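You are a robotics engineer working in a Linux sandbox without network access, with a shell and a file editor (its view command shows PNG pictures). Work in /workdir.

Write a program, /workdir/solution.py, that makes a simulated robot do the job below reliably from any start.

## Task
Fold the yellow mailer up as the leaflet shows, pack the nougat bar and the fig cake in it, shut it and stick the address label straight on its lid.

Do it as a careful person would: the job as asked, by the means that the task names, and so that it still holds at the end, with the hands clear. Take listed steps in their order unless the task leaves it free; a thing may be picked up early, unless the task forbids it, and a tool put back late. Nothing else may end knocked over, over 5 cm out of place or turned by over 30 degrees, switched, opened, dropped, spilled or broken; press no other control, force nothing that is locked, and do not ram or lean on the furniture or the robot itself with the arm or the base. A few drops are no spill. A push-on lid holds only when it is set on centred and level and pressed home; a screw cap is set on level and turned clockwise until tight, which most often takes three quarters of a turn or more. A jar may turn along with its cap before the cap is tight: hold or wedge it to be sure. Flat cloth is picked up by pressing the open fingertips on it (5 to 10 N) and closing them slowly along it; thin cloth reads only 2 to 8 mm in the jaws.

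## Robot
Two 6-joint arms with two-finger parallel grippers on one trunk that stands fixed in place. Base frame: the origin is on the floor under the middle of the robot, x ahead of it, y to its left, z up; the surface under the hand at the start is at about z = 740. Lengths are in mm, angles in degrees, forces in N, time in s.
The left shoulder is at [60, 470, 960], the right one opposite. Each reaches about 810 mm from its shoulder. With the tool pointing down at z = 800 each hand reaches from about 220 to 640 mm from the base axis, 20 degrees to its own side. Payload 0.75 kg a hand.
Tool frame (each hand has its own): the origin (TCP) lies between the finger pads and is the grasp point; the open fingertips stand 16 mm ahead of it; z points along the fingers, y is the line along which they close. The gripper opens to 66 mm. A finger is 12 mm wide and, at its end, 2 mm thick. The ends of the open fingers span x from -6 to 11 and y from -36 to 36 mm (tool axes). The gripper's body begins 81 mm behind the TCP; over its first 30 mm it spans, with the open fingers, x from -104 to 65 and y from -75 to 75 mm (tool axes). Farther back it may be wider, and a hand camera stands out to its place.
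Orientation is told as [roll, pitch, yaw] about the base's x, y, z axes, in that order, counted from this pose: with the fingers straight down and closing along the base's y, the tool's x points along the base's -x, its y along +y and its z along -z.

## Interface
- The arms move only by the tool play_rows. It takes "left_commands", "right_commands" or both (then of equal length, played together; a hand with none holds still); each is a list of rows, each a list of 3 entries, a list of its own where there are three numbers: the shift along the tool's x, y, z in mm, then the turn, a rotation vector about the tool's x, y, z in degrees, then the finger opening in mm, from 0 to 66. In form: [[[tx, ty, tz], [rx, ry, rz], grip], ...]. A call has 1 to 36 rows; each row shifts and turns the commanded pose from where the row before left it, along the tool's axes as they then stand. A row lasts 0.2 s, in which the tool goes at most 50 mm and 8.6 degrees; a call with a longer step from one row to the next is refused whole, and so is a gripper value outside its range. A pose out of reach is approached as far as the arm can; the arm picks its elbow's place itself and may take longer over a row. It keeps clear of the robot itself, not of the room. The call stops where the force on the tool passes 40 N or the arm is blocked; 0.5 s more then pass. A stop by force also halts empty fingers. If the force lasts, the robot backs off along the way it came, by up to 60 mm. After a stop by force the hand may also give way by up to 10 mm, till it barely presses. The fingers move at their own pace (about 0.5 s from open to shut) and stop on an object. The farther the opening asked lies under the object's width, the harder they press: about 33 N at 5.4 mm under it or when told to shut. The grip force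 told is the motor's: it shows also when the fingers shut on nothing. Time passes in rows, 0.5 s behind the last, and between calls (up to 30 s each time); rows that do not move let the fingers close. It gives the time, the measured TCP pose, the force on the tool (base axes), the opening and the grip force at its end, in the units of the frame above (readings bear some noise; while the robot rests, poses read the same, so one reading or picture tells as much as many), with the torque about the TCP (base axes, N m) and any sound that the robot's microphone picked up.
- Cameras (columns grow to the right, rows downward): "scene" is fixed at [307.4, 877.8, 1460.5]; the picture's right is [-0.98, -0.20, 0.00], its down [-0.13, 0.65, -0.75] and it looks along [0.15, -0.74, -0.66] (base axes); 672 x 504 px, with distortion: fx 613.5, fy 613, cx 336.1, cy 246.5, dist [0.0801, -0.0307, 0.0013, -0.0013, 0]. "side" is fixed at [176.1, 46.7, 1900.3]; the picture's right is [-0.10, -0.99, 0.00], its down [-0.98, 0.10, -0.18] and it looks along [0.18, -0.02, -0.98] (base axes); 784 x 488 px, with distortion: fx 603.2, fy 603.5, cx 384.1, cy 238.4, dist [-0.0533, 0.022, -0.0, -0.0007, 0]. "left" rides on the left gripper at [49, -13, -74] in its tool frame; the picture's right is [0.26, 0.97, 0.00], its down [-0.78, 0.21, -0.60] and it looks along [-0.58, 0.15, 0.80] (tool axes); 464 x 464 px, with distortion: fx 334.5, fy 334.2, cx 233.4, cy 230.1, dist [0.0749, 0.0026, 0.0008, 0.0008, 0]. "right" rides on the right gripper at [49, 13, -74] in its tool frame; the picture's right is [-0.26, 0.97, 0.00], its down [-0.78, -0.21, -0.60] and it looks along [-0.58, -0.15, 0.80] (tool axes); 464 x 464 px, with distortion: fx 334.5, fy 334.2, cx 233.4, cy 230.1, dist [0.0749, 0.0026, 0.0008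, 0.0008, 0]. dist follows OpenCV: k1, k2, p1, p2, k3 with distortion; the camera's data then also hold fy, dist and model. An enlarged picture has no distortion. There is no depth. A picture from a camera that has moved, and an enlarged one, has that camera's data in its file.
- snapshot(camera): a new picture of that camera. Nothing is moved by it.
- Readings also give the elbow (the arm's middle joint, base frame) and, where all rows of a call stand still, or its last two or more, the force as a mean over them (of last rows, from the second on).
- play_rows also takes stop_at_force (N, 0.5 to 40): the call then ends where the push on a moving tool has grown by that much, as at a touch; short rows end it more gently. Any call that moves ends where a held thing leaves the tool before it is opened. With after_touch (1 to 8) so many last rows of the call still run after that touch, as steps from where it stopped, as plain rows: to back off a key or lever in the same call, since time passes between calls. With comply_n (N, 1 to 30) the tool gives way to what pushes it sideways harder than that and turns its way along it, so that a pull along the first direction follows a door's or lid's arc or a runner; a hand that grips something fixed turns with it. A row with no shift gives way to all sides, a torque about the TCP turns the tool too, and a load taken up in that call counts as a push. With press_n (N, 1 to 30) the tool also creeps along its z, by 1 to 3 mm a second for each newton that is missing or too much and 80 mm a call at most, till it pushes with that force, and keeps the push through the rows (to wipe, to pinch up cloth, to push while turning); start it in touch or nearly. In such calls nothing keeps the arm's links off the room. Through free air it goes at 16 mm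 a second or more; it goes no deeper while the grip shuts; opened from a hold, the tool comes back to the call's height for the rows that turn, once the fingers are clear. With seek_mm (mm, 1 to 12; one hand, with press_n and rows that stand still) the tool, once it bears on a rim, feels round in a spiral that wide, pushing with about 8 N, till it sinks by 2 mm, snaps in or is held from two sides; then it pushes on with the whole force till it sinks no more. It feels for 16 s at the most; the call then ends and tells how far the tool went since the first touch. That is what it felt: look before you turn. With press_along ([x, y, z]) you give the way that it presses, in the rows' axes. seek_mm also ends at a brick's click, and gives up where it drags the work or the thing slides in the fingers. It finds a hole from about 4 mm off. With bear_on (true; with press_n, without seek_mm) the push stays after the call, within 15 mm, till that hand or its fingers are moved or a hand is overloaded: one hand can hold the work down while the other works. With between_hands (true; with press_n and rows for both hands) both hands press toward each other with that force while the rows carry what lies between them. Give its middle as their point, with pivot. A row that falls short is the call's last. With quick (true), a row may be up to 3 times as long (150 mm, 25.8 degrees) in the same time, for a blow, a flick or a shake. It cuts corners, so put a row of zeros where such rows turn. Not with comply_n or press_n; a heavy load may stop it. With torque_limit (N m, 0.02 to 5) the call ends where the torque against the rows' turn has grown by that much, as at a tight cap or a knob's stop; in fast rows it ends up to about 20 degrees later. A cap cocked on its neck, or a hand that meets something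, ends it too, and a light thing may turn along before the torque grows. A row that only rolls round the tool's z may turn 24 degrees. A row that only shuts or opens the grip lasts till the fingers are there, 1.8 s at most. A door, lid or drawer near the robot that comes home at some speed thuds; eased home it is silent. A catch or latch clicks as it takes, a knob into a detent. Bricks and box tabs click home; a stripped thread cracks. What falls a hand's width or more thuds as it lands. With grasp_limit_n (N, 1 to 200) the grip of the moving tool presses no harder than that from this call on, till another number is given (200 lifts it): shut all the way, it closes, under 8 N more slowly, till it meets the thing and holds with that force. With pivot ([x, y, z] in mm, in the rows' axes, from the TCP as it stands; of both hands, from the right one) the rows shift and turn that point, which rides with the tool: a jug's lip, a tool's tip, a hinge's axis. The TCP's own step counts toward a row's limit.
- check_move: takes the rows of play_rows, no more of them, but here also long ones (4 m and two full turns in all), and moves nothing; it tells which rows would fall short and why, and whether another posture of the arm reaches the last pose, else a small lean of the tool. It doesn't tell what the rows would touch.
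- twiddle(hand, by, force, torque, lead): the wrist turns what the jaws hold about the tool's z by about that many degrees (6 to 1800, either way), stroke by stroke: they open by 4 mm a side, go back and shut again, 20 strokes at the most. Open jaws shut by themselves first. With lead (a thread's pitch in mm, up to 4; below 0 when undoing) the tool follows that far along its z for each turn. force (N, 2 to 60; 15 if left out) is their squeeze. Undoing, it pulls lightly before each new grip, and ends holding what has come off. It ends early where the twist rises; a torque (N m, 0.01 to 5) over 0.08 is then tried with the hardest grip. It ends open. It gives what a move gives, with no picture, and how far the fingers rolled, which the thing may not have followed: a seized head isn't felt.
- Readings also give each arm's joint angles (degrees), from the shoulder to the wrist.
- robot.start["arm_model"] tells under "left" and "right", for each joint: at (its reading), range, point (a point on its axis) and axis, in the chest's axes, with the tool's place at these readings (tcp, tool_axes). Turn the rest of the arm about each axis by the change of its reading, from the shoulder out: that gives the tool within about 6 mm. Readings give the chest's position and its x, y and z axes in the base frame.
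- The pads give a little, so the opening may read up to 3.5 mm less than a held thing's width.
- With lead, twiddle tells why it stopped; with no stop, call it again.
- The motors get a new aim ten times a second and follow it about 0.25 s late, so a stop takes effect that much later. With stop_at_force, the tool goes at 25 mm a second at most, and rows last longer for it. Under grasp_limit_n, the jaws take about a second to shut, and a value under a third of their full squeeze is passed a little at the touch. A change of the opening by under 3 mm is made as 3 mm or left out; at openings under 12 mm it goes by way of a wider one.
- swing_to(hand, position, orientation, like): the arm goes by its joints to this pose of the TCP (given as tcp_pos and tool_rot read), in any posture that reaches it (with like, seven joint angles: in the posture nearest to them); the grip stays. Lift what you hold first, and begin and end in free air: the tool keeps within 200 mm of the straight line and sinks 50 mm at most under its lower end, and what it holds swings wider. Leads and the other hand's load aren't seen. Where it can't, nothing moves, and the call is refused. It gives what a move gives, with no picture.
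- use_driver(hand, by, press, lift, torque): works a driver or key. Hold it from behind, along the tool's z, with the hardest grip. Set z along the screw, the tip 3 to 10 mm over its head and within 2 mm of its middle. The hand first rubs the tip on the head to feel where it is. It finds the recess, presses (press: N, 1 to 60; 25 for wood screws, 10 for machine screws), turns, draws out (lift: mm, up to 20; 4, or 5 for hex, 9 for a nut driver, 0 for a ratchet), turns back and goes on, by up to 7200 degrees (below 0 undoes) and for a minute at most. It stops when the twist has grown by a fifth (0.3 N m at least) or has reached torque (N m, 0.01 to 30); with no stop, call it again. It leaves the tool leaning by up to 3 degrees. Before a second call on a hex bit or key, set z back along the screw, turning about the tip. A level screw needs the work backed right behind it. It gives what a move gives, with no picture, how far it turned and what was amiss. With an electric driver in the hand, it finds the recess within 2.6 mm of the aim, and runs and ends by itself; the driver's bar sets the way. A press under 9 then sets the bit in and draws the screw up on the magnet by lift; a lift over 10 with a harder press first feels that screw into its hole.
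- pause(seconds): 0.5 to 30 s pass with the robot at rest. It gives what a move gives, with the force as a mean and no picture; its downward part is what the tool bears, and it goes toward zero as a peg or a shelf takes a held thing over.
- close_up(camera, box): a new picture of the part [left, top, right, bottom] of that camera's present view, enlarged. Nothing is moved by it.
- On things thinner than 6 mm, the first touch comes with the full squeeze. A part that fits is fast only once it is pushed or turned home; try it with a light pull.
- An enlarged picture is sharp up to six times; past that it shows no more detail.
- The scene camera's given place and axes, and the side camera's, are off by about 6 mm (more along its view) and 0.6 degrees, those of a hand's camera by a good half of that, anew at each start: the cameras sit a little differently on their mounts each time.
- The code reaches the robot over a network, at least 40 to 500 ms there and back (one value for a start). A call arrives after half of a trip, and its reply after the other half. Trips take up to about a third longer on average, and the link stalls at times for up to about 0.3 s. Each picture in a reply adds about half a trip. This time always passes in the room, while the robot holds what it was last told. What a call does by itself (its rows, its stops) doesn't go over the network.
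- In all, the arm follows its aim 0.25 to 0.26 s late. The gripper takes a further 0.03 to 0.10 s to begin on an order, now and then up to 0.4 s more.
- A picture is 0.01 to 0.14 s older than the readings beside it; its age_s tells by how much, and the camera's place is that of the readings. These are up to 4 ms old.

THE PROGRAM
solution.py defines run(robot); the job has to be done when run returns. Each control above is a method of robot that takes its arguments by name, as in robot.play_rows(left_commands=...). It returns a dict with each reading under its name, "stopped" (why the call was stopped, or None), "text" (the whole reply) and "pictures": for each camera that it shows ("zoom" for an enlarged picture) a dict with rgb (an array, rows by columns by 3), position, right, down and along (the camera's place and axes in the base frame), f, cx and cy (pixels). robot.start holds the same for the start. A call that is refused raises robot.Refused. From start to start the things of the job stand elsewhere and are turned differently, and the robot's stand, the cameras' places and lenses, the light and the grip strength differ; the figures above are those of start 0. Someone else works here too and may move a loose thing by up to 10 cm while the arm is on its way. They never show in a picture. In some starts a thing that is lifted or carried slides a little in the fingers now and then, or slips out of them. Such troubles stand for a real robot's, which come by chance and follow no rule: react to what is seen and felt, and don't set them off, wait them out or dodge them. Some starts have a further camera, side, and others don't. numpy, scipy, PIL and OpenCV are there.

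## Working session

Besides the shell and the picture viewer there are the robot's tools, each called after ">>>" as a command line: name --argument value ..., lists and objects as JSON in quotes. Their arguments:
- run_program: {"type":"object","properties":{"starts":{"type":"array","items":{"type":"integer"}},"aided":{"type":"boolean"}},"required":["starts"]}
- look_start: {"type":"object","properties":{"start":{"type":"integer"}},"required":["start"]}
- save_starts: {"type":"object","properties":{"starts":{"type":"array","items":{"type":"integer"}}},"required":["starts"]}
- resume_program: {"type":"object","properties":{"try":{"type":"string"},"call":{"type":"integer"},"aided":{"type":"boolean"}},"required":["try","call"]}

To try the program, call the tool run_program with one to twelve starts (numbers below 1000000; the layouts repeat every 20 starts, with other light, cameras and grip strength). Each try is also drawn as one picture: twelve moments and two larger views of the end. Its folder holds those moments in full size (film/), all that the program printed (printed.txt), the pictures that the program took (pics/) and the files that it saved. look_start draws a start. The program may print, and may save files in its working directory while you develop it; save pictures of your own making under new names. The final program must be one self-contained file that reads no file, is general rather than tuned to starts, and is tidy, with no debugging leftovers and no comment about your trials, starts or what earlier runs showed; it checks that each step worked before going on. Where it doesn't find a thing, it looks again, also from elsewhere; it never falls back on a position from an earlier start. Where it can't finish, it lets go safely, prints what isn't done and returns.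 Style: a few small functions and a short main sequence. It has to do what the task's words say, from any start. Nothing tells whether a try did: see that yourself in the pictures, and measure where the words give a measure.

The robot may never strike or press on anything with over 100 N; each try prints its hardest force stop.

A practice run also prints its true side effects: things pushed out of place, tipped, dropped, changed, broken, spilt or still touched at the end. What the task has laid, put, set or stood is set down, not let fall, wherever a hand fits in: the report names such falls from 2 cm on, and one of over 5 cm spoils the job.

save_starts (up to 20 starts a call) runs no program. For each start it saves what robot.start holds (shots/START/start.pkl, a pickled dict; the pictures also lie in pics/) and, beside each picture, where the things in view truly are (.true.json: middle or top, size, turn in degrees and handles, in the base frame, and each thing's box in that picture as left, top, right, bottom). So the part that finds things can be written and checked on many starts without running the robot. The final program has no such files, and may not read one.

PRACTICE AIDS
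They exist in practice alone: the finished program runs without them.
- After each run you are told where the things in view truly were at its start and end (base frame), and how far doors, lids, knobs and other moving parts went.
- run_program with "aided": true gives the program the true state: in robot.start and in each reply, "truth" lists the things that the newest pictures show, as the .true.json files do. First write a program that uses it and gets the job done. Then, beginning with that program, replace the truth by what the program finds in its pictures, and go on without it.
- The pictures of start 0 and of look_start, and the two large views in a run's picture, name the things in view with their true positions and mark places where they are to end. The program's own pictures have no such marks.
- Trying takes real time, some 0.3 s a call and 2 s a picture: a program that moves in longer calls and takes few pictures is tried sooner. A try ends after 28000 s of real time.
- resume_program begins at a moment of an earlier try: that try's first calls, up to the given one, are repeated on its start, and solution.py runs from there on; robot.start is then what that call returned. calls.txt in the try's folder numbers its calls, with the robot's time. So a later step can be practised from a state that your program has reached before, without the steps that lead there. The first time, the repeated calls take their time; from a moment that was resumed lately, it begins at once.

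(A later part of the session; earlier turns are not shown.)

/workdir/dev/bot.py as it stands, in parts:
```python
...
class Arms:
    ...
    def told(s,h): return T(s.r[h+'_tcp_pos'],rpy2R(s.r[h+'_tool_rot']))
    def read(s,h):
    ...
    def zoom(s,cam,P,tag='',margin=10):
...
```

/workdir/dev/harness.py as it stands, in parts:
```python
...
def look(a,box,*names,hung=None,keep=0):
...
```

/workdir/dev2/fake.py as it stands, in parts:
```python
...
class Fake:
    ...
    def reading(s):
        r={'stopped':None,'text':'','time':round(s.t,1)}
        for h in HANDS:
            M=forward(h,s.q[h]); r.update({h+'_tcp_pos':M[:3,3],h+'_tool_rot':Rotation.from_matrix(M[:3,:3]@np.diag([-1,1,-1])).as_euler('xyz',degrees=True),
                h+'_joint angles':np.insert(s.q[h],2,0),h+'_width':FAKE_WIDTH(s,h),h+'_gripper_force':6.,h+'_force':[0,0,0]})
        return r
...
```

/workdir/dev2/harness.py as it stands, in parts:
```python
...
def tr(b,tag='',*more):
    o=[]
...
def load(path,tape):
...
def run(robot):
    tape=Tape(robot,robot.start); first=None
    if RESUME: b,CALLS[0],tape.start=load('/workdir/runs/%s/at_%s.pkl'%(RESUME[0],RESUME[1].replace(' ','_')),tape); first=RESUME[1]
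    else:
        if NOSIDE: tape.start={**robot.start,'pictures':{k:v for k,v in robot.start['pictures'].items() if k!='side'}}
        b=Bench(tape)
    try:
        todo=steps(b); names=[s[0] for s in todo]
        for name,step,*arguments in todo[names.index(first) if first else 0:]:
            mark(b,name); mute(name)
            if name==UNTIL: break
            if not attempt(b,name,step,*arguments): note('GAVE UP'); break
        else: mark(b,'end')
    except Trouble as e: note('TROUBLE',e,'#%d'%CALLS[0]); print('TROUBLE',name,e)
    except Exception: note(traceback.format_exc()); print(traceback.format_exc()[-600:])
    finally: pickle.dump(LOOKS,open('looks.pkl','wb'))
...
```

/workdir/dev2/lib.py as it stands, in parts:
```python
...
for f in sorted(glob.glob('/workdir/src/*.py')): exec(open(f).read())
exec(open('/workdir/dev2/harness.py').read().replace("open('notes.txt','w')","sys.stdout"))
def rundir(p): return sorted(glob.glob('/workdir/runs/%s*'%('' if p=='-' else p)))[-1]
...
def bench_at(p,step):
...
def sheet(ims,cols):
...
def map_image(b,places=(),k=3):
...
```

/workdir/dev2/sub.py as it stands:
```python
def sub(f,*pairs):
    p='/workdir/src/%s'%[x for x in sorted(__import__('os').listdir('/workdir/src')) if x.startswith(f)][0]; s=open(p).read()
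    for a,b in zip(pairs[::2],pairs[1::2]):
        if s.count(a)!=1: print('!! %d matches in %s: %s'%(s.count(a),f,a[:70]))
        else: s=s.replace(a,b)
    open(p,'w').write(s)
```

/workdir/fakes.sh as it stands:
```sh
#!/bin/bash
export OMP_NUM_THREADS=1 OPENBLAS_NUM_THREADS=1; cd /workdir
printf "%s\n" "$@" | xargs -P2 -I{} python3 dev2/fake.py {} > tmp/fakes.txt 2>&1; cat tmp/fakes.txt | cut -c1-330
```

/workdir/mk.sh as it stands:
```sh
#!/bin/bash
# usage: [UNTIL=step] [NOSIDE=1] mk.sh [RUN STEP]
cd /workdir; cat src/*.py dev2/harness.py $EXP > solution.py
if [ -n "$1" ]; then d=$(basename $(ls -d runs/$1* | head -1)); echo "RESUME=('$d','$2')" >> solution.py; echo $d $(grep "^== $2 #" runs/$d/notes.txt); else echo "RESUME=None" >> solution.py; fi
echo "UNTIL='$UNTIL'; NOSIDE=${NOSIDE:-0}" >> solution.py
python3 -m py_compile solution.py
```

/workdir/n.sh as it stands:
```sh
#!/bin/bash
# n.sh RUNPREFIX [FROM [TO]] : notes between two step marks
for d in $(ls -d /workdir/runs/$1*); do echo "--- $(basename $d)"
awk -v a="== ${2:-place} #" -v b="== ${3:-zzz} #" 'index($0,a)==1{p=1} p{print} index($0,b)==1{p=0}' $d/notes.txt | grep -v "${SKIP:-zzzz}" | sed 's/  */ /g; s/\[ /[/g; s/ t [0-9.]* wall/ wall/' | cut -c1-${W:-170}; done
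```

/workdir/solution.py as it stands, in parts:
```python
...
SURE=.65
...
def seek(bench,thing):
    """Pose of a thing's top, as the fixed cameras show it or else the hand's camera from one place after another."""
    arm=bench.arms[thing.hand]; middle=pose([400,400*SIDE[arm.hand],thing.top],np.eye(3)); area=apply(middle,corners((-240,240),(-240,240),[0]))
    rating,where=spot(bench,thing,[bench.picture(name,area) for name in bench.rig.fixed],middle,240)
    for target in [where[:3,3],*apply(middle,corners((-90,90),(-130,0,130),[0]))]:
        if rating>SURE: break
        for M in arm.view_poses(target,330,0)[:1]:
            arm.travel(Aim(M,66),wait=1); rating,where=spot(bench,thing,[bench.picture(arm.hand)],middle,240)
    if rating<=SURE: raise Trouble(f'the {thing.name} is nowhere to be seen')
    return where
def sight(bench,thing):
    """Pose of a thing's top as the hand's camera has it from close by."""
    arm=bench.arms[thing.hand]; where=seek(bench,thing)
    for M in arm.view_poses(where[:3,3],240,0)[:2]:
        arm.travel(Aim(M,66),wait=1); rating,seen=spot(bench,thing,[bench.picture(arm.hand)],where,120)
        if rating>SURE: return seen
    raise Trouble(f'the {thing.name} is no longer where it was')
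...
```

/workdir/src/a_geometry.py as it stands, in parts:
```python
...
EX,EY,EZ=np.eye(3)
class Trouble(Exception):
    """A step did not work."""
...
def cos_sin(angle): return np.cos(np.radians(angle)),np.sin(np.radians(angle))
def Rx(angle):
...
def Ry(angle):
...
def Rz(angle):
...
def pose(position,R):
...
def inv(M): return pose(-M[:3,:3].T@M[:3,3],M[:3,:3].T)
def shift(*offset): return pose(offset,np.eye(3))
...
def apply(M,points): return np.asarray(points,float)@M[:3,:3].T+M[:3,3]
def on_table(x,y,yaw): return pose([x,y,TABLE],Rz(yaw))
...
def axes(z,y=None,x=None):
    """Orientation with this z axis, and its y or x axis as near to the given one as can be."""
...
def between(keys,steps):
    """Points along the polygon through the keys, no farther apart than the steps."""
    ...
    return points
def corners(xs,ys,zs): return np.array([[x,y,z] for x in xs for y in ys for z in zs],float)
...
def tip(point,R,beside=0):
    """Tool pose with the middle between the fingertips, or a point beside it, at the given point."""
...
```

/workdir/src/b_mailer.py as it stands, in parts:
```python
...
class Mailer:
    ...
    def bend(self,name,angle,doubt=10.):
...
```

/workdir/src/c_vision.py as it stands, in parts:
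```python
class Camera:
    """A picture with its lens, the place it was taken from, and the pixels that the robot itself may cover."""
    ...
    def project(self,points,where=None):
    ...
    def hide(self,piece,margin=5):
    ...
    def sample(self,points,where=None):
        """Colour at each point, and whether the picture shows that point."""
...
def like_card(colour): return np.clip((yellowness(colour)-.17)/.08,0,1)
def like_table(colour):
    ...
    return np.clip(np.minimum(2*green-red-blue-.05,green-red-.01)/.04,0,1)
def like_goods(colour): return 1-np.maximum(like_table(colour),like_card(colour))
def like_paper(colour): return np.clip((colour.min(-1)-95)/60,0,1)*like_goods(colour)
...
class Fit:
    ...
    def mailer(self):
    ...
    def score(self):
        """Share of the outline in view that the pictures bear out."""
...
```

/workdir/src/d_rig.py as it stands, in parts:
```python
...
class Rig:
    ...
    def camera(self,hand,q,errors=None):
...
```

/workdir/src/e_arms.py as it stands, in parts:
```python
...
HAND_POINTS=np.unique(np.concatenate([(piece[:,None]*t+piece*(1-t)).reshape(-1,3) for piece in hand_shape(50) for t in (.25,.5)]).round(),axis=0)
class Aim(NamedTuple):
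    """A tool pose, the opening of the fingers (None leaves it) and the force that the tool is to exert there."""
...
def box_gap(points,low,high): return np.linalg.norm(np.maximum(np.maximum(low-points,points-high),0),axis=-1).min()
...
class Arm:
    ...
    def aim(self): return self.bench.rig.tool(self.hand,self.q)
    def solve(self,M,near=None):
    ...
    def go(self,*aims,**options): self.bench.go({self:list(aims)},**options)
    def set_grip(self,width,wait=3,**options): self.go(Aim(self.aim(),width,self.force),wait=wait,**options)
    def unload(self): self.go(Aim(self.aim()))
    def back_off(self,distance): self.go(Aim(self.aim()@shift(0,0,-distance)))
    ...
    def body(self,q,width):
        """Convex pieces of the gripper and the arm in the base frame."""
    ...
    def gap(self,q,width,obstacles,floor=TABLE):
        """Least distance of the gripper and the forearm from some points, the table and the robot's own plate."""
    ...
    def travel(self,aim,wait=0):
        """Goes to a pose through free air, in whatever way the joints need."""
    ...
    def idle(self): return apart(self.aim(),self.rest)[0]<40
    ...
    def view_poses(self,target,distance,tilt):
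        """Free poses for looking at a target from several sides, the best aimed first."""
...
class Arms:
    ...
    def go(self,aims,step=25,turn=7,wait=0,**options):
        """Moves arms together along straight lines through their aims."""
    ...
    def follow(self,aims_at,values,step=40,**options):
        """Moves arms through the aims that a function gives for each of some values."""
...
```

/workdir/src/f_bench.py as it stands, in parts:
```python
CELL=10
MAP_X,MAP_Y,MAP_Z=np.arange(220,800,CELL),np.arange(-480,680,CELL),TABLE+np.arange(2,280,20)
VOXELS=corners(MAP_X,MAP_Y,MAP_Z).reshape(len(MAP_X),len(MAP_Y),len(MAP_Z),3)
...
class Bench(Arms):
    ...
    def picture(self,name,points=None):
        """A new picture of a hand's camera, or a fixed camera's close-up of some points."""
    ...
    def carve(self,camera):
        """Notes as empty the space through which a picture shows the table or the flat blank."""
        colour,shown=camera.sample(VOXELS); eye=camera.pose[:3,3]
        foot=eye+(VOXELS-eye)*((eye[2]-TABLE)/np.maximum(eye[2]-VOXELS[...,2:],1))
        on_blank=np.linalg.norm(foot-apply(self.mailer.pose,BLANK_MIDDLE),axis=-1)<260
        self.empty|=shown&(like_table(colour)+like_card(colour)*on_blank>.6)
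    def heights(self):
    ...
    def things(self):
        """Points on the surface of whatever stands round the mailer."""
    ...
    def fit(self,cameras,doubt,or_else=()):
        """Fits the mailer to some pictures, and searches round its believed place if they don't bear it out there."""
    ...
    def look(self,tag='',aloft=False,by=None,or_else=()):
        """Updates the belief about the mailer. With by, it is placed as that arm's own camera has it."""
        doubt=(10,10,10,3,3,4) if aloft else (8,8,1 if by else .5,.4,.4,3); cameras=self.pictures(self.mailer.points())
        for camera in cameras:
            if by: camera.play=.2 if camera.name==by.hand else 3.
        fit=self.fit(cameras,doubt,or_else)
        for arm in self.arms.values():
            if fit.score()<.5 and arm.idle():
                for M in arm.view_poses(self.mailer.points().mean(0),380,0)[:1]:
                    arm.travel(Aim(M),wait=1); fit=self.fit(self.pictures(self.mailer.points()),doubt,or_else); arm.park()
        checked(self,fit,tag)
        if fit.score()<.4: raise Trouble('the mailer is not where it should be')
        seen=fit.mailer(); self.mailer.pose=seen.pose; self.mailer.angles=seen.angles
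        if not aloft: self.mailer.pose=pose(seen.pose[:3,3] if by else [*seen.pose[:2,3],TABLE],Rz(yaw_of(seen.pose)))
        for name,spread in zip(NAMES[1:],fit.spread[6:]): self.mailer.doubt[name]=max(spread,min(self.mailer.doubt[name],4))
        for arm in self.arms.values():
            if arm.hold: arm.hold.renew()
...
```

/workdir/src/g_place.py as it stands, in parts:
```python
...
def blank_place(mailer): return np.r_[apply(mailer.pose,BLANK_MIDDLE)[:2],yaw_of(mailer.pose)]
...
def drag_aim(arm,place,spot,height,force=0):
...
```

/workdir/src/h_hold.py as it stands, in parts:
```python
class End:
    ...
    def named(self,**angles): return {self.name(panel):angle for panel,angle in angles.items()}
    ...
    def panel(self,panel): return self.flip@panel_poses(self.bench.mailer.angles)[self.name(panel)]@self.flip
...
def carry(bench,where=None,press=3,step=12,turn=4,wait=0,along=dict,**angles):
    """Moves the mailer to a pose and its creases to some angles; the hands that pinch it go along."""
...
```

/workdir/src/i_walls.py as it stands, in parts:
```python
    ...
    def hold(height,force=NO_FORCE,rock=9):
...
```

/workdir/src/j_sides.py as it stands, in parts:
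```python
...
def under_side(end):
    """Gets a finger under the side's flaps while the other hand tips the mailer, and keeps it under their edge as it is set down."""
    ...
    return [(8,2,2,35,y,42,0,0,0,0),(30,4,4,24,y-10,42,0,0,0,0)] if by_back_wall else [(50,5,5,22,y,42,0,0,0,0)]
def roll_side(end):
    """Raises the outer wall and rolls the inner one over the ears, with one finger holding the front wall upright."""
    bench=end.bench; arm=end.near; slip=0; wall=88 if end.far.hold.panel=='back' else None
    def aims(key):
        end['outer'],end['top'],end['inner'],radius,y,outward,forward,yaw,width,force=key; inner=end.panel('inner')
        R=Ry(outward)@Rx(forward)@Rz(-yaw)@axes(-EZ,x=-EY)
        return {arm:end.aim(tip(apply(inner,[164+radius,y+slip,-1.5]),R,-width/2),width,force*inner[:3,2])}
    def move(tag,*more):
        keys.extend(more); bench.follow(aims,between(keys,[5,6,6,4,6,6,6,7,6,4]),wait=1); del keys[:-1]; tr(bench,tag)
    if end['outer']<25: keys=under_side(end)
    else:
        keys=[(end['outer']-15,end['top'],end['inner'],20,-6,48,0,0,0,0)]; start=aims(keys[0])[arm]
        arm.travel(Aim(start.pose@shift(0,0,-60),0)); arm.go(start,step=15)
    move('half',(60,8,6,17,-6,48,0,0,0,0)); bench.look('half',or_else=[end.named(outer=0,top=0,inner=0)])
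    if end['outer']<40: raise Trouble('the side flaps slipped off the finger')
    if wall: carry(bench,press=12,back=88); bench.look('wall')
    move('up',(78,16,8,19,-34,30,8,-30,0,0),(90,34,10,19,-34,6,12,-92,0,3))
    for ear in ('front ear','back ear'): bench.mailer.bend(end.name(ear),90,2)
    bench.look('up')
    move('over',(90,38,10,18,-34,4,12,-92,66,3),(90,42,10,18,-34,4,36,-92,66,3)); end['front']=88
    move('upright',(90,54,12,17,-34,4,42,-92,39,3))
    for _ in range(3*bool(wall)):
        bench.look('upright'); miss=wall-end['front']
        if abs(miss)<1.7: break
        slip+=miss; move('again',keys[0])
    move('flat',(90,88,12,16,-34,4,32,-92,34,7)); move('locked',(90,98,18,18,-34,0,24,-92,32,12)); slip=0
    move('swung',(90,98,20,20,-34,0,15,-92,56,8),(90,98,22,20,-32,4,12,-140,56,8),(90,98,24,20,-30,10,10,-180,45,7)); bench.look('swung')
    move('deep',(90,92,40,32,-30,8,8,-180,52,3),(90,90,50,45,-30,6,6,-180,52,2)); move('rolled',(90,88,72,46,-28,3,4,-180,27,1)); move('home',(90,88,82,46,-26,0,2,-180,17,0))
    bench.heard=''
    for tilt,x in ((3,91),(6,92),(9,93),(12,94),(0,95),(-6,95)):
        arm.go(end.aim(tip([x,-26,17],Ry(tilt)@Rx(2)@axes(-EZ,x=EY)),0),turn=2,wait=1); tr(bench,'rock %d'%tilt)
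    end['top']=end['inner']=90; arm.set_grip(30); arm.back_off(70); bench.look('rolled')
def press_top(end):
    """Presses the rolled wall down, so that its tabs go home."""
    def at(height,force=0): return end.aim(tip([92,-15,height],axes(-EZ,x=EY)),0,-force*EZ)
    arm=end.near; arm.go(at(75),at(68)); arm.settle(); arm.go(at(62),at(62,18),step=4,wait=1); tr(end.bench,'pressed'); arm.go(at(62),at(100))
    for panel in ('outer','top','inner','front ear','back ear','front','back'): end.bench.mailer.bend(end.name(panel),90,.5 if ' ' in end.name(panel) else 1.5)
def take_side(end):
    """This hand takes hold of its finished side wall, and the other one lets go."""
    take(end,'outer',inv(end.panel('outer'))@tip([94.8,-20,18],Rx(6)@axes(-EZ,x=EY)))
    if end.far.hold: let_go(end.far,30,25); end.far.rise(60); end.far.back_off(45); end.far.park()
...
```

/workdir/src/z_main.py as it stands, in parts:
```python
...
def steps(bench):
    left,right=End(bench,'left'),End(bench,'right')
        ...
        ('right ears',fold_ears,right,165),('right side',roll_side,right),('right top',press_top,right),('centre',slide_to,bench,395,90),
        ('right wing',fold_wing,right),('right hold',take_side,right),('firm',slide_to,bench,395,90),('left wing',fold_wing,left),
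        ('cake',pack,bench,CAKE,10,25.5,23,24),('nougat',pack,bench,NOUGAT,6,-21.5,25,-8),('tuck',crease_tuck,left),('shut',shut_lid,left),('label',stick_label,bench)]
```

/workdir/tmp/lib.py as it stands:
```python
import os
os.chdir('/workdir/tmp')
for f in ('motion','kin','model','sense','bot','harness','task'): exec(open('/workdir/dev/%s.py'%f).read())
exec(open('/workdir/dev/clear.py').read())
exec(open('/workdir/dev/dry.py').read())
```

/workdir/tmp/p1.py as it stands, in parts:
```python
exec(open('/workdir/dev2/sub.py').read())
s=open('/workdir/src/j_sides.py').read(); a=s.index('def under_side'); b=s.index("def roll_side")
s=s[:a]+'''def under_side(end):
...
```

View /workdir/runs/077_start101/film.png

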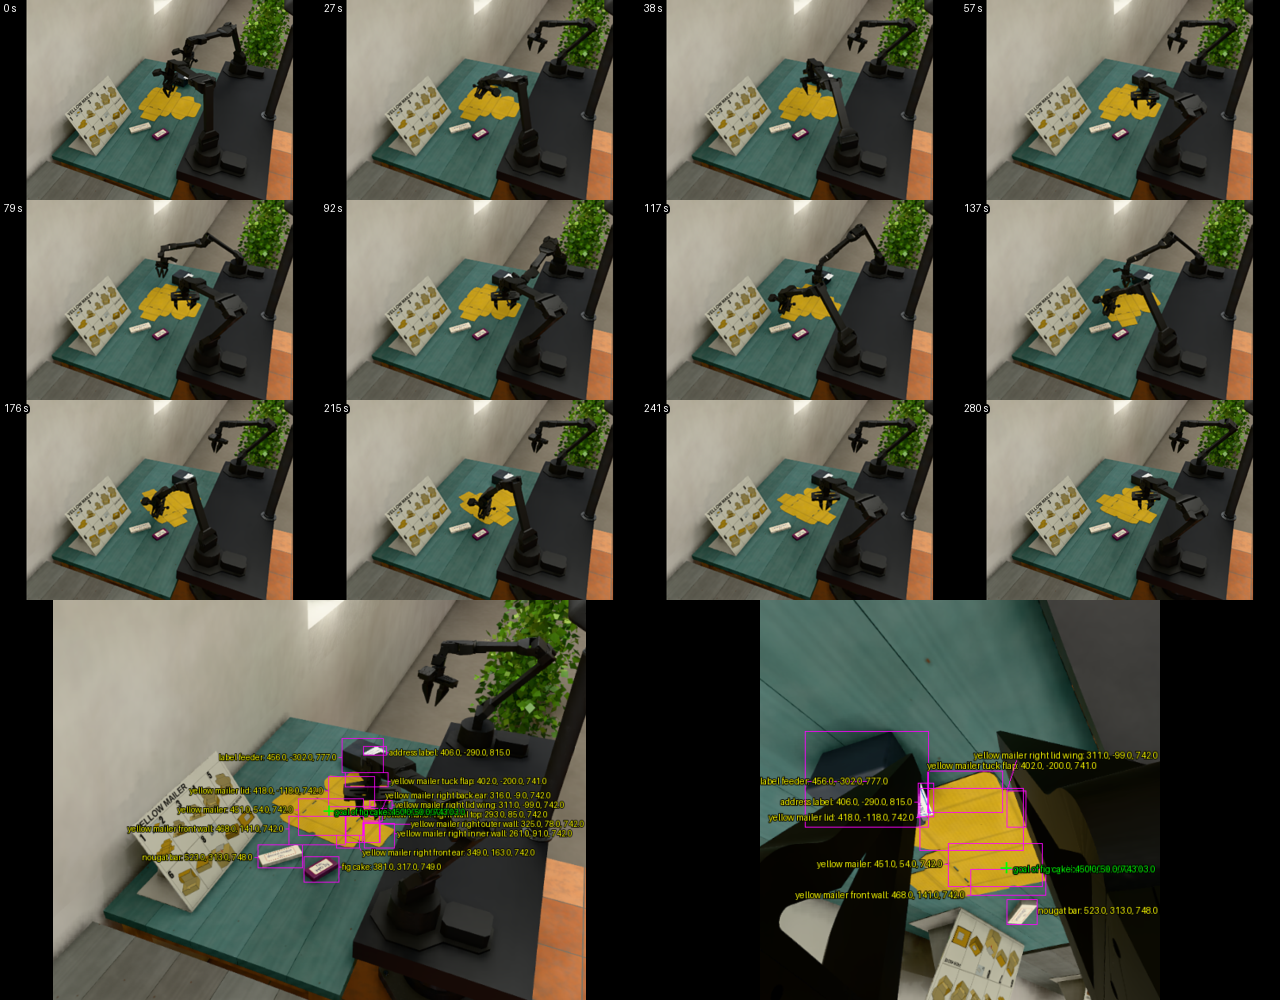

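```bash
cd /workdir && cat > tmp/r2.py <<'E'
exec(open('/workdir/dev2/lib.py').read())
ims=[]
for run,F in (('077_start101',(451,-303,-103)),('077_start100',(438,-399,-125)),('077_start108',(542,-262,-84)),('077_start118',(387,-337,-76))):
    b=bench_at(run,'place'); im=map_image(b,[blank_place(b.mailer)],k=4)[::-1,::-1].copy(); q=apply(on_table(*F),[[60,59,0],[60,-59,0],[-60,-59,0],[-60,59,0]])
    cv2.polylines(im,[np.c_[(q[:,1]-MAP_Y[0]+5)/CELL*4,(q[:,0]-MAP_X[0]+105)/CELL*4].astype(np.int32)],True,(0,0,255),1); ims.append(im[::-1,::-1].copy())
sheet(ims,2)
b=bench_at('077_start101','place'); arm=b.arms['right']; th=b.things()
for yaw in (130,140,150,160,170,180):
    M=drag_aim(arm,[450,10,yaw],(-45,256),3).pose; P=apply(inv(on_table(451,-303,-103))@M,HAND_POINTS); print(yaw,M[:3,3],round(arm.gap(arm.solve(M),0,th,0)),round(box_gap(P,[-60,-59,0],[60,59,75])))
E
python3 tmp/r2.py
```

```text
130 [ 326.5 -161.8  755.8] 101 21
140 [ 355.9 -181.7  756.3] 122 4
150 [ 388.5 -195.9  756.6] 131 0
160 [ 424.3 -203.9  756.6] 103 0
170 [ 461.  -205.6  756.6] 82 0
180 [ 497.5 -201.   756.6] 80 0
```

View /workdir/tmp/a.png

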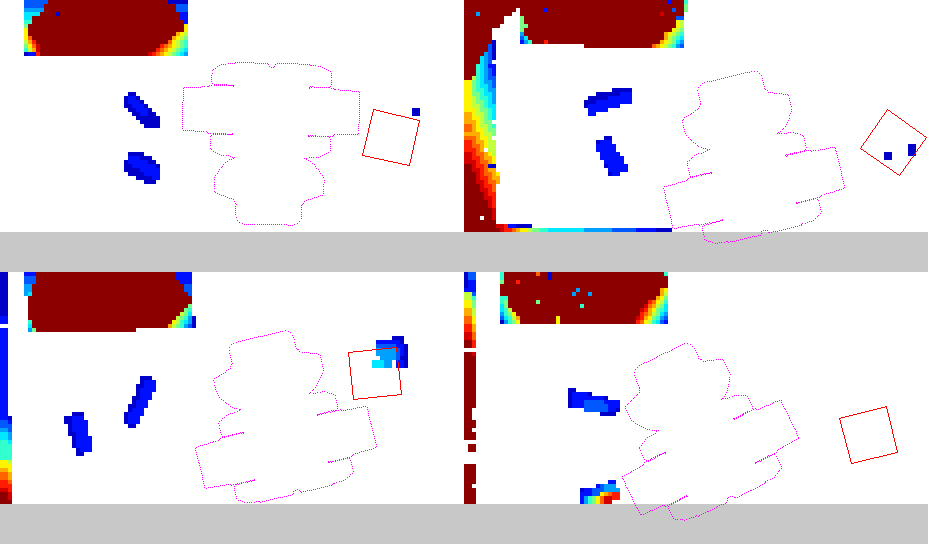

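```bash
cd /workdir && cat > tmp/r5.py <<'E'
exec(open('/workdir/dev2/lib.py').read())
ims=[]
for run,F in (('077_start101',(451,-303,-103)),('077_start100',(438,-399,-125)),('077_start108',(542,-262,-84)),('077_start118',(387,-337,-76))):
    d=rundir(run); b=bench_at(run,'place'); n=0
    for f in sorted(glob.glob(d+'/pics/*.json')):
        if 'true' in f or int(os.path.basename(f)[:3])>60: continue
        j=json.load(open(f)); j=j.get('camera',j) if isinstance(j.get('camera'),dict) else j
        if n==0 and run.endswith('101') and f==sorted(glob.glob(d+'/pics/*.json'))[0]: print(j.keys())
        im=cv2.imread(f[:-5]+'.png'); 
        try: c=Camera({**j,'rgb':im[...,::-1]})
        except Exception as e: print(e,j.keys()); break
        uv=c.project(apply(on_table(*F),[0,0,35]))
        if (uv>30).all() and (uv<c.size-30).all() and n<5:
            r=int(c.focal[0]*130/np.linalg.norm(c.pose[:3,3]-[*F[:2],780])); x,y=uv.astype(int); cr=im[max(y-r,0):y+r,max(x-r,0):x+r]; cr=cv2.resize(cr,(120,120),interpolation=0)
            lt=(like_table(cr[...,::-1].astype(float))*255).astype(np.uint8); ims+=[(255*(cr/255)**.6).astype(np.uint8),np.dstack([lt]*3)]; n+=1
    ims+=[np.zeros((120,120,3),np.uint8)]*(10-2*n)
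sheet(ims,10)
E
python3 tmp/r5.py
```

```text
dict_keys(['position', 'right', 'down', 'along', 'f', 'cx', 'cy', 'fy', 'dist', 'model', 'age_s'])
```

View /workdir/tmp/a.png

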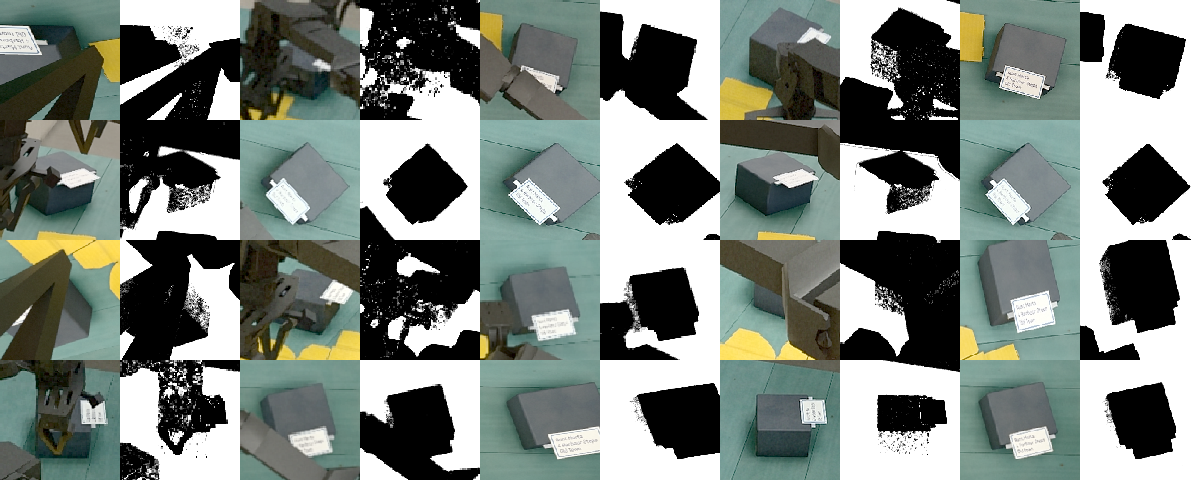

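```bash
cd /workdir && cat > tmp/e.py <<'E'
exec(open('/workdir/dev2/sub.py').read())
sub('c',"def like_goods(colour)",'''def bare_table(colour,picture):
    """Whether colours are as green and nearly as bright as the table in a picture; dark things only mirror some of its green."""
    green=lambda colour:(2*colour[...,1]-colour[...,0]-colour[...,2])/(colour.sum(-1)+30)
    table=picture[like_table(picture)>.9]
    if len(table)<100: return np.zeros(colour.shape[:-1],bool)
    return (like_table(colour)>.6)&(green(colour)>.75*np.median(green(table)))&(colour.sum(-1)>.55*np.median(table.sum(-1)))
def like_goods(colour)''')
sub('f',"shown&(like_table(colour)+like_card(colour)*on_blank>.6)","shown&(bare_table(colour,camera.rgb)|on_blank&(like_card(colour)>.6))")
s=open('/workdir/tmp/r5.py').read().replace("like_table(cr[...,::-1].astype(float))","bare_table(cr[...,::-1].astype(float),c.rgb)"); open('/workdir/tmp/r5.py','w').write(s)
E
python3 tmp/e.py; python3 tmp/r5.py
```

```text
dict_keys(['position', 'right', 'down', 'along', 'f', 'cx', 'cy', 'fy', 'dist', 'model', 'age_s'])
```

View /workdir/tmp/a.png

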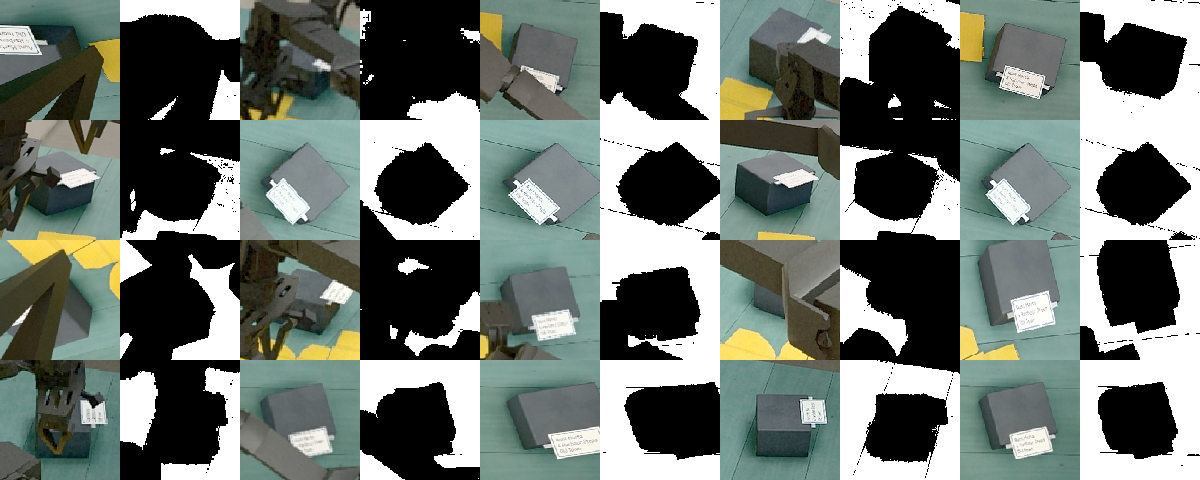

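```bash
cd /workdir && cat > tmp/r6.py <<'E'
exec(open('/workdir/dev2/lib.py').read())
im2=np.zeros((330,660,3),np.uint8)
for run,F in (('077_start101',(451,-303,-103)),('077_start100',(438,-399,-125)),('077_start108',(542,-262,-84)),('077_start118',(387,-337,-76))):
    d=rundir(run); b=bench_at(run,'place')
    for f in sorted(glob.glob(d+'/pics/*zoom.json')):
        if 'true' in f or not 4<int(os.path.basename(f)[:3])<16: continue
        j=json.load(open(f)); rgb=cv2.imread(f[:-5]+'.png')[...,::-1].astype(np.float32); c=Camera({**j,'rgb':rgb})
        name=min(b.rig.fixed,key=lambda n:np.linalg.norm(b.rig.told[n][:3,3]-c.pose[:3,3])); c.pose=b.rig.fixed[name]
        for arm in b.arms.values():
            for p in arm.body(arm.solve(arm.rest),66): c.hide(p,12)
        green=lambda k:(2*k[...,1]-k[...,0]-k[...,2])/(k.sum(-1)+10); rgb=cv2.blur(rgb,(3,3)); t=rgb[like_table(rgb)>.9]; g0,s0=np.median(green(t)),np.median(t.sum(-1))
        def mask(half,top):
            m=np.zeros(rgb.shape[:2],np.uint8); cv2.fillPoly(m,[cv2.convexHull(c.project(apply(on_table(*F),corners((-half,half),(-half,half),(0 if half>60 else 8,top)))).astype(np.int32))],1); return (m>0)&(c.hidden==0)
        for m,col in ((mask(54,70),(0,0,255)),(mask(110,80)&~mask(68,82),(0,255,0))):
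            k=rgb[m&(like_table(rgb)>.3)]
            if len(k): 
                x,y=np.clip(green(k)/g0*200,0,329).astype(int),np.clip(k.sum(-1)/s0*250,0,329).astype(int); im2[y,x+330*(col[1]>0)]=col
                print(run[-3:],name,'feeder' if col[2] else 'table ',len(k),np.percentile(green(k)/g0*100,[2,10,50,90,98]).round(),np.percentile(k.sum(-1)/s0*100,[2,10,50,90,98]).round())
E
python3 tmp/r6.py | awk '$4>150'
```

```text
101 side feeder 713 [ 50.  62.  92. 163. 213.] [13. 17. 60. 84. 91.]
101 side table  17779 [ 87.  90.  97. 123. 192.] [ 44.  77. 101. 113. 116.]
101 scene feeder 1029 [ 73. 101. 129. 155. 174.] [11. 14. 19. 22. 25.]
101 scene table  8782 [ 82.  86.  94. 109. 191.] [ 42.  87. 109. 114. 117.]
101 side feeder 1017 [ 50.  63.  97. 184. 228.] [13. 16. 36. 82. 88.]
101 side table  22538 [ 87.  90.  98. 131. 200.] [ 41.  72. 100. 113. 116.]
101 scene feeder 177 [ 64.  91. 121. 146. 169.] [13. 15. 20. 23. 26.]
101 scene table  2353 [ 63.  82.  90.  99. 149.] [ 60. 104. 114. 120. 123.]
101 side feeder 368 [ 50.  59.  89. 177. 201.] [10. 14. 53. 83. 86.]
101 side table  11607 [ 86.  89.  96. 116. 187.] [ 46.  81. 102. 112. 115.]
100 side table  11534 [ 85.  88.  95. 135. 170.] [ 46.  64. 104. 116. 120.]
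100 scene table  8102 [ 83.  89. 121. 187. 241.] [ 36.  48.  82. 109. 112.]
100 side feeder 183 [ 48.  51.  67. 143. 183.] [20. 21. 26. 32. 36.]
100 side table  17171 [ 86.  89. 105. 149. 184.] [ 42.  55.  92. 112. 117.]
100 scene feeder 702 [ 60.  64. 148. 189. 204.] [ 8. 10. 13. 18. 20.]
100 scene table  2793 [ 80.  83. 100. 166. 221.] [ 37.  53.  97. 120. 124.]
100 side table  10726 [ 84.  86.  93. 126. 166.] [ 49.  71. 108. 117. 121.]
108 side feeder 437 [ 51.  53.  89. 120. 126.] [ 29.  34.  67.  95. 105.]
108 side table  12520 [ 92.  96. 105. 117. 141.] [ 64.  79.  93. 102. 105.]
108 scene table  1264 [ 94.  97. 108. 117. 122.] [ 77.  87.  94.  99. 101.]
108 side feeder 739 [ 50.  52.  83. 123. 132.] [ 29.  33.  65.  93. 107.]
108 side table  24825 [ 92.  96. 105. 118. 137.] [ 65.  79.  94. 101. 104.]
108 scene table  174 [ 93.  96. 107. 110. 113.] [ 89.  92.  97. 101. 103.]
108 side feeder 296 [ 48.  52.  81. 115. 119.] [ 32.  36.  73. 100. 118.]
108 side table  10901 [ 90.  94. 102. 113. 132.] [ 69.  85.  99. 107. 109.]
118 side feeder 902 [ 49.  56.  73. 139. 170.] [19. 26. 31. 36. 45.]
118 side table  16130 [ 92.  95. 105. 122. 133.] [ 65.  74.  93. 108. 112.]
118 scene table  2562 [ 99. 102. 112. 125. 134.] [68. 75. 84. 89. 98.]
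118 side feeder 995 [ 49.  54.  70.  96. 173.] [23. 27. 31. 34. 42.]
118 side table  15201 [ 92.  96. 105. 122. 135.] [ 62.  72.  90. 105. 110.]
118 scene feeder 1145 [ 48.  61.  81. 108. 146.] [17. 21. 26. 36. 65.]
118 scene table  5605 [ 93.  99. 113. 135. 168.] [ 47.  67.  84.  97. 108.]
118 side feeder 509 [ 46.  51.  68. 103. 147.] [23. 28. 33. 55. 61.]
118 side table  12021 [ 91.  95. 108. 133. 142.] [ 64.  68.  90. 106. 113.]
```

```bash
cd /workdir && cat > tmp/e.py <<'E'
exec(open('/workdir/dev2/sub.py').read())
sub('c',"/(colour.sum(-1)+30)\n    table=","/(colour.sum(-1)+10)\n    table=",">.75*np.median(green",">.72*np.median(green",">.55*np.median(table",">.41*np.median(table",
"are as green and nearly as bright as the table in a picture; dark things only mirror some of its green","are those of the table in a picture, in light or shade; dark things mirror its green, but more dimly")
sub('f',"        colour,shown=camera.sample(VOXELS); eye","        camera.rgb=cv2.blur(camera.rgb,(3,3)); colour,shown=camera.sample(VOXELS); eye","if fit.score()<.4: raise","if fit.score()<.55: raise","if fit.score()<.5 and arm.idle()","if fit.score()<.6 and arm.idle()")
sub('l',"    if rating<=SURE: raise Trouble(f'the {thing.name} is nowhere to be seen')\n","    if rating<=SURE: raise Trouble(f'the {thing.name} is nowhere to be seen')\n    bench.empty|=(np.linalg.norm(VOXELS[...,:2]-where[:2,3],axis=-1)<95)&(VOXELS[...,2]>thing.top)\n",
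"for M in arm.view_poses(where[:3,3],240,0)[:2]:","for M in arm.view_poses(where[:3,3],240,0)[:2]+arm.view_poses(where[:3,3],330,10)[:1]:")
sub('z',"('left wing',fold_wing,left),","('left wing',fold_wing,left),('pin',pin_down,right),")
s=open('/workdir/src/j_sides.py').read(); a=s.index('def roll_side'); b=s.index('def press_top')
s=s[:a]+'''def roll_side(end):
    """Raises the outer wall and rolls the inner one over the ears, with one finger holding the front wall upright.

    A key gives the three creases' angles; where the finger is on the inner wall; the hand's leans, turn and opening; and its push.
    """
    bench=end.bench; arm=end.near; slip=0; front_is_loose=end.far.hold.panel=='back'; sprung=end['top'],end['inner']
    def aims(key):
        end['outer'],top,inner,radius,y,outward,forward,yaw,width,force=key; end['top'],end['inner']=np.maximum((top,inner),sprung)
        flap=end.panel('inner'); R=Ry(outward)@Rx(forward)@Rz(-yaw)@axes(-EZ,x=-EY); force=max(force,6*(end['top']>top+15))
        return {arm:end.aim(tip(apply(flap,[164+radius,y+slip,-1.5]),R,-width/2),width,force*flap[:3,2])}
    def spanning(top,inner,radius,y,reach,height,force):
        """The key at which the second finger is so far in front of the first, and at this height."""
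        top_now,inner_now=np.maximum((top,inner),sprung); drop=61.6+6.8*cos_sin(top_now)[0]+radius*cos_sin(top_now+inner_now)[0]-height
        return 90,top,inner,radius,y,4,np.degrees(np.arctan2(drop,reach)),-92,min(np.hypot(drop,reach),66),force
    def move(tag,*more,wait=1):
        keys.extend(more); bench.follow(aims,between(keys,[5,6,6,4,6,6,6,7,6,4]),wait=wait); del keys[:-1]; tr(bench,tag)
    if end['outer']<25: keys=under_side(end)
    else:
        keys=[(end['outer']-15,*sprung,20,-6,48,0,0,0,0)]; start=aims(keys[0])[arm]
        arm.travel(Aim(shift(0,0,30)@start.pose@shift(0,0,-40),0)); arm.go(start,step=15)
    move('half',(60,8,6,17,-6,48,0,0,0,0)); bench.look('half',or_else=[end.named(outer=0,top=0,inner=0)])
    if end['outer']<40: raise Trouble('the side flaps slipped off the finger')
    if front_is_loose: carry(bench,press=12,back=87); bench.look('wall')
    move('up',(78,16,8,19,-38,30,8,-30,0,0),(90,34,10,19,-41,6,8,-92,0,3))
    for ear in ('front ear','back ear'): bench.mailer.bend(end.name(ear),90,2)
    bench.look('up')
    move('open',spanning(38,10,18,-41,66,68,3),wait=3); move('over',spanning(42,10,18,-40,54,39,3)); end['front']=88
    move('upright',spanning(54,12,17,-34,29,46.5,3))
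    for tried in range(3*front_is_loose):
        bench.look('upright',or_else=[{'front':55}]); miss=88-end['front']
        if miss>16: raise Trouble('the finger missed the front wall')
        if abs(miss)<2.4 or tried==2: break
        slip+=miss; move('again',keys[0])
    move('flat',spanning(88,12,16,-34,28.8,41.3,7)); move('locked',spanning(98,18,18,-34,29.2,40,10)); slip=0
    move('swung',spanning(98,20,20,-34,54,37,8),(90,98,22,20,-32,4,12,-140,56,8),(90,98,24,20,-30,10,10,-180,45,7)); bench.look('swung')
    move('deep',(90,92,40,32,-30,8,8,-180,52,3),(90,90,50,45,-30,6,6,-180,52,2)); move('rolled',(90,88,72,46,-28,3,4,-180,27,1)); move('home',(90,88,82,46,-26,0,2,-180,17,0))
    seat_tabs(end)
def seat_tabs(end):
    """Clamps the rolled wall and rocks the hand, bearing down more each time, till the tabs click into the base."""
    bench=end.bench; arm=end.near; bench.heard=''
    def rock(tilt,x=95,force=0):
        arm.go(end.aim(tip([x,-26,17],Ry(tilt)@Rx(2)@axes(-EZ,x=EY)),0,-force*EZ),turn=2,wait=1); tr(bench,'rock %d %d'%(tilt,force))
    for tilt in (3,6,9,12): rock(tilt,90+tilt/3)
    for force in (0,6,10,13,13,13):
        rock(0,force=force); rock(-7,force=force)
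        if 'click' in bench.heard: break
        rock(7,force=force)
    else: raise Trouble(f'the tabs of the {end.hand} wall do not click')
    end['top']=end['inner']=90; arm.unload(); arm.set_grip(30); arm.back_off(70); bench.look('rolled')
'''+s[b:]
open('/workdir/src/j_sides.py','w').write(s)
s=open('/workdir/dev2/harness.py').read()
s=s.replace("if NOSIDE: tape","if NOSIDE==1 or NOSIDE==2 and round(robot.start['left_tcp_pos'][0]*10)%3==0: tape"); open('/workdir/dev2/harness.py','w').write(s)
s=open('/workdir/dev2/fake.py').read().replace("'text':'',","'text':'','heard':'click',"); open('/workdir/dev2/fake.py','w').write(s)
E
python3 tmp/e.py; NOSIDE=2 ./mk.sh; ./fakes.sh 12 6; SKIP=" wing [0-9]\| lid [0-9]\|rock\|route" ./n.sh 077_start108 place "left side" | cut -c1-130;  SKIP=" wing [0-9]\| lid [0-9]\|rock\|dab" ./n.sh 077_start108 "left wing" | cut -c1-130
```

```text
calibrate left: the left camera does not make out the mailer
calibrate left: the left camera does not make out the mailer
calibrate left: the left camera does not make out the mailer
calibrate left: the left camera does not make out the mailer
6 END calibrate left 
right ears: the right front ear does not stay folded
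12 END end left hold right-feeder 11#227; right side right-plate 4#323; label right-feeder 5#533
--- 077_start108
== place #42 wall 172 pic 28 rows 129 cpu 15
plan [405.1 -28.3 -76.6] [445. 10. -100.] 5
spots ((-128, 0), (190, 0)) [445. 10. -100.]
 . dragged #48 L e[-4 -4 0] w0.0 g25 R e[4 -2 2] w0.0 g24 
look dragged #54 scsileri 0.93 [394 9 0 -96] e[2 6 0] 
plan [443.8 4.3 -95.6] [445. 10. -100.] 2
== front #54 wall 230 pic 32 rows 181 cpu 17
plan [443.8 4.3 -95.6] [445. 10. -100.] 2
look edge #60 scsileri 0.94 [394 8 0 -96] e[2 5 0] 
 . front 0 #67 L e[5 0 3] w32.5 g8 R e[1 -2 2] w65.9 g2 0.6 [306.0, 12.0, 743.0]
 . front 13 #68 back=2 L e[4 1 -5] w32.0 g7 R e[1 -2 2] w65.9 g1 2.3 [307.0, 12.0, 747.0]
 . front 13 #69 front=2 L e[1 3 -6] w32.3 g7 R e[1 -2 2] w65.9 g2 1.2 [307.0, 13.0, 746.0]
 . front 26 #70 front=15 back=3 L e[4 4 -6] w31.4 g4 R e[2 -2 2] w65.1 g0 2.7 [311.0, 15.0, 756.0]
 . front 72 #71 front=71 L e[4 3 1] w30.7 g2 R e[2 -1 3] w65.3 g0 0.0 [329.0, 14.0, 769.0]
look pushed #74 scsile 0.93 [399 12 0 -97] e[2 6 0] front=71
 . front 72 #75 front=73 L e[6 -1 3] w3.0 g3 R e[2 0 3] w65.4 g0 0.0 [336.0, 19.0, 769.0]
 . pinched front #76 front=72 L e[5 0 3] w2.1 g33 R e[3 0 3] w65.4 g0 
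look front held #83 scsileri 0.92 [409 16 0 -97] e[1 5 0] front=69
== crease #83 wall 359 pic 46 rows 290 cpu 22
lane 330 45 -759.0 115.0
 . over #86 front=141 feL=-8 feR=-8 L e[-1 2 -4] w2.6 g33 
look creased #91 scsileri 0.96 [326 46 0 -87] e[2 5 0] front=89(97)
== back #91 wall 405 pic 52 rows 330 cpu 23
lane 410 20 -734.0 55.0
 . tipped #95 front=65 L e[0 -1 0] w1.8 g33 
 . around #99 front=64 L e[0 0 2] w1.8 g33 R e[-1 1 0] w59.5 g0 
 . pinched back #101 front=67 back=12 lid=-4 wiR=-3 L e[0 -1 3] w1.8 g33 R e[0 2 2] w2.1 g33 
 . half #102 front=86 back=40 lid=-3 wiR=-2 L e[-1 -1 -5] w1.8 g33 R e[1 3 1] w2.1 g33 
 . down #103 front=101 back=76 lid=-2 wiR=-4 L e[-1 0 -1] w1.9 g33 R e[-1 4 5] w2.1 g33 
 . over #108 front=74 back=107 lid=-2 wiR=-5 R e[-2 5 6] w1.9 g33 
lane 465 30 -759.0 35.0
look walls #115 scsileri 0.88 [448 30 0 -89] e[2 7 1] front=73 back=89
== left ears #115 wall 543 pic 59 rows 459 cpu 25
 . ear in #118 front=68 back=89 feL=142 L e[2 -2 -1] w0.0 g26 R e[-4 6 6] w1.9 g33 
look front ear #125 scsileri 0.87 [448 30 0 -89] e[1 6 1] front=70 back=88 feL=77(73)
 . ear in #128 back=89 beL=143 feL=73 L e[0 0 -3] w0.0 g26 R e[-4 6 6] w1.9 g33 
look back ear #135 scsileri 0.88 [448 30 0 -89] e[1 7 1] front=70 back=89 beL=74 feL=77(73)
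== left side #135 wall 693 pic 70 rows 592 cpu 30
--- 077_start108
== left wing #313 wall 1787 pic 156 rows 1575 cpu 57
 . wing flat #330 wiL=172 L e[2 1 -1] w5.6 g32 R e[-1 0 0] w8.3 g33 
look wing #335 scsile 0.85 [394 90 0 -90] e[2 5 0] front=89 back=90 wiL=94 wiR=92
== cake #335 wall 1875 pic 160 rows 1656 cpu 59
look pin #344 scsileri 0.89 [395 90 0 -90] e[2 5 0] front=89 back=90 wiL=94 wiR=92
 . pinned #349 wiL=94 wiR=92 L e[-2 -2 2] w34.7 g0 R e[0 1 2] w46.2 g0 
spot fig cake #351 scsi 0.97 [398 475 758 17] e[1 2 0 0]
spot fig cake #353 le 1.00 [396 478 758 17] e[-1 5 0 0]
spot fig cake #357 le 0.95 [394 477 758 17] e[-3 4 0 0]
 . around #363 front=89 back=89 wiR=92 L e[0 0 -1] w65.8 g0 R e[-1 2 2] w46.2 g0 
 . gripped #364 front=89 back=89 wiR=92 L e[0 -1 1] w48.6 g6 R e[-1 2 2] w46.2 g0 
look packing #372 scsileri 0.74 [395 90 0 -90] e[2 5 0] front=89 back=90 wiL=94 wiR=93
 . above #375 front=90 back=89 wiR=92 L e[-1 0 -3] w48.6 g6 R e[-1 2 2] w46.2 g0 
 . low #378 front=90 back=89 wiR=92 L e[0 0 -1] w48.8 g6 R e[-1 2 2] w46.2 g0 
 . let go #379 front=90 back=89 wiR=92 L e[0 1 -1] w62.7 g0 R e[-1 2 2] w46.2 g0 
look packed #385 scsileri 0.88 [395 90 0 -90] e[2 5 0] front=89 back=90 wiL=93 wiR=93
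{'name': 'fig cake', 'centre': [422.0, 87.0, 752.0], 'size': [100.0, 50.0, 18.0], 'yaw': 90.0, 'tilt': 0, 'foot_top_z': [743.0, 76
== nougat #385 wall 2114 pic 180 rows 1869 cpu 66
spot nougat bar #387 scsi 0.98 [475 325 757 -25] e[-1 3 0 0]
spot nougat bar #389 le 1.00 [475 328 757 -25] e[-1 6 0 0]
spot nougat bar #393 le 0.86 [474 329 757 -25] e[-2 7 0 0]
 . around #399 front=90 back=90 wiR=92 L e[-1 0 -1] w65.8 g0 R e[-1 2 2] w46.2 g0 
 . gripped #400 front=90 back=90 wiR=92 L e[0 1 -1] w44.5 g3 R e[-1 2 2] w46.2 g0 
look packing #407 scsiri 0.81 [395 89 0 -90] e[2 4 0] front=89 back=90 wiL=93 wiR=93
 . above #410 front=90 back=90 wiR=92 L e[-1 2 -3] w44.5 g3 R e[-1 2 2] w46.2 g0 
 . low #413 front=90 back=88 wiR=92 L e[0 0 -2] w44.5 g3 R e[-1 2 2] w46.2 g0 
 . let go #414 front=90 back=88 wiR=92 L e[0 0 -2] w49.4 g0 R e[-1 2 2] w46.2 g0 
look packed #420 scsileri 0.88 [395 90 0 -90] e[2 6 0] front=89 back=90 wiL=93 wiR=93
{'name': 'nougat bar', 'centre': [371.0, 87.0, 751.0], 'size': [135.0, 45.0, 17.0], 'yaw': -90.0, 'tilt': 0, 'foot_top_z': [743.0,
== tuck #420 wall 2346 pic 202 rows 2073 cpu 72
 . pinched tuck #426 front=90 back=89 wiL=94 wiR=92 L e[-1 0 0] w1.8 g33 R e[-1 2 2] w46.2 g0 
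 . creased #427 front=90 lid=11 tuck=88 wiL=92 wiR=92 L e[-6 -3 0] w2.4 g33 R e[-1 2 2] w46.2 g0 
look tuck #435 scsileri 0.80 [400 89 0 -92] e[1 5 1] front=89 back=91 tuck=45 wiL=92 wiR=92
== shut #435 wall 2442 pic 206 rows 2164 cpu 74
look opened #463 scsileri 0.96 [401 88 0 -93] e[2 4 0] front=89 back=93 lid=76 tuck=106(100)? wiL=92? wiR=92?
 . shut #465 front=89 lid=92 tuck=88 wiL=92 wiR=92 L e[1 3 0] w65.9 g1 
look shut #471 scsileri 0.92 [398 89 0 -92] e[2 4 1] front=89 back=92 lid=90 tuck=90? wiL=92? wiR=92?
== label #471 wall 2566 pic 215 rows 2275 cpu 78
spot address label #473 scsi 0.93 [488 -261 816 -84] e[3 7 0 0]
spot address label #475 ri 0.94 [488 -261 816 -84] e[3 7 0 0]
label way 20 1 14
 . at label #483 lid=91 wiL=92 R e[0 0 -1] w24.0 g0 [-3. 43. 104. 78. 77. -56.]
look label #495 scsileri 0.91 [398 88 0 -92] e[2 3 1] front=89 back=92 lid=91 tuck=90? wiL=92? wiR=92?
spot address label #499 scsileri 0.73 [400 84 830 -90] e[3 6 -17 1]
slip [3. 2.8 -0. ] 1.2000000000001734
 . low #512 front=89 lid=91 tuck=88 wiL=92 wiR=92 L e[-2 3 -5] w29.6 g0 R e[0 -1 -1] w0.0 g32 
 . held #517 front=89 lid=91 tuck=88 wiL=92 wiR=92 L e[-1 2 -1] w29.4 g0 R e[-1 -1 -3] w0.0 g32 
look labelled #540 scsileri 0.91 [396 88 0 -92] e[1 4 0] front=89 back=92 lid=91 tuck=90? wiL=92? wiR=92?
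spot address label #544 scsileri 0.99 [396 87 801 -92] e[1 6 0 0]
stuck [1.4 0.2]
== end #544 wall 2826 pic 242 rows 2501 cpu 84
```

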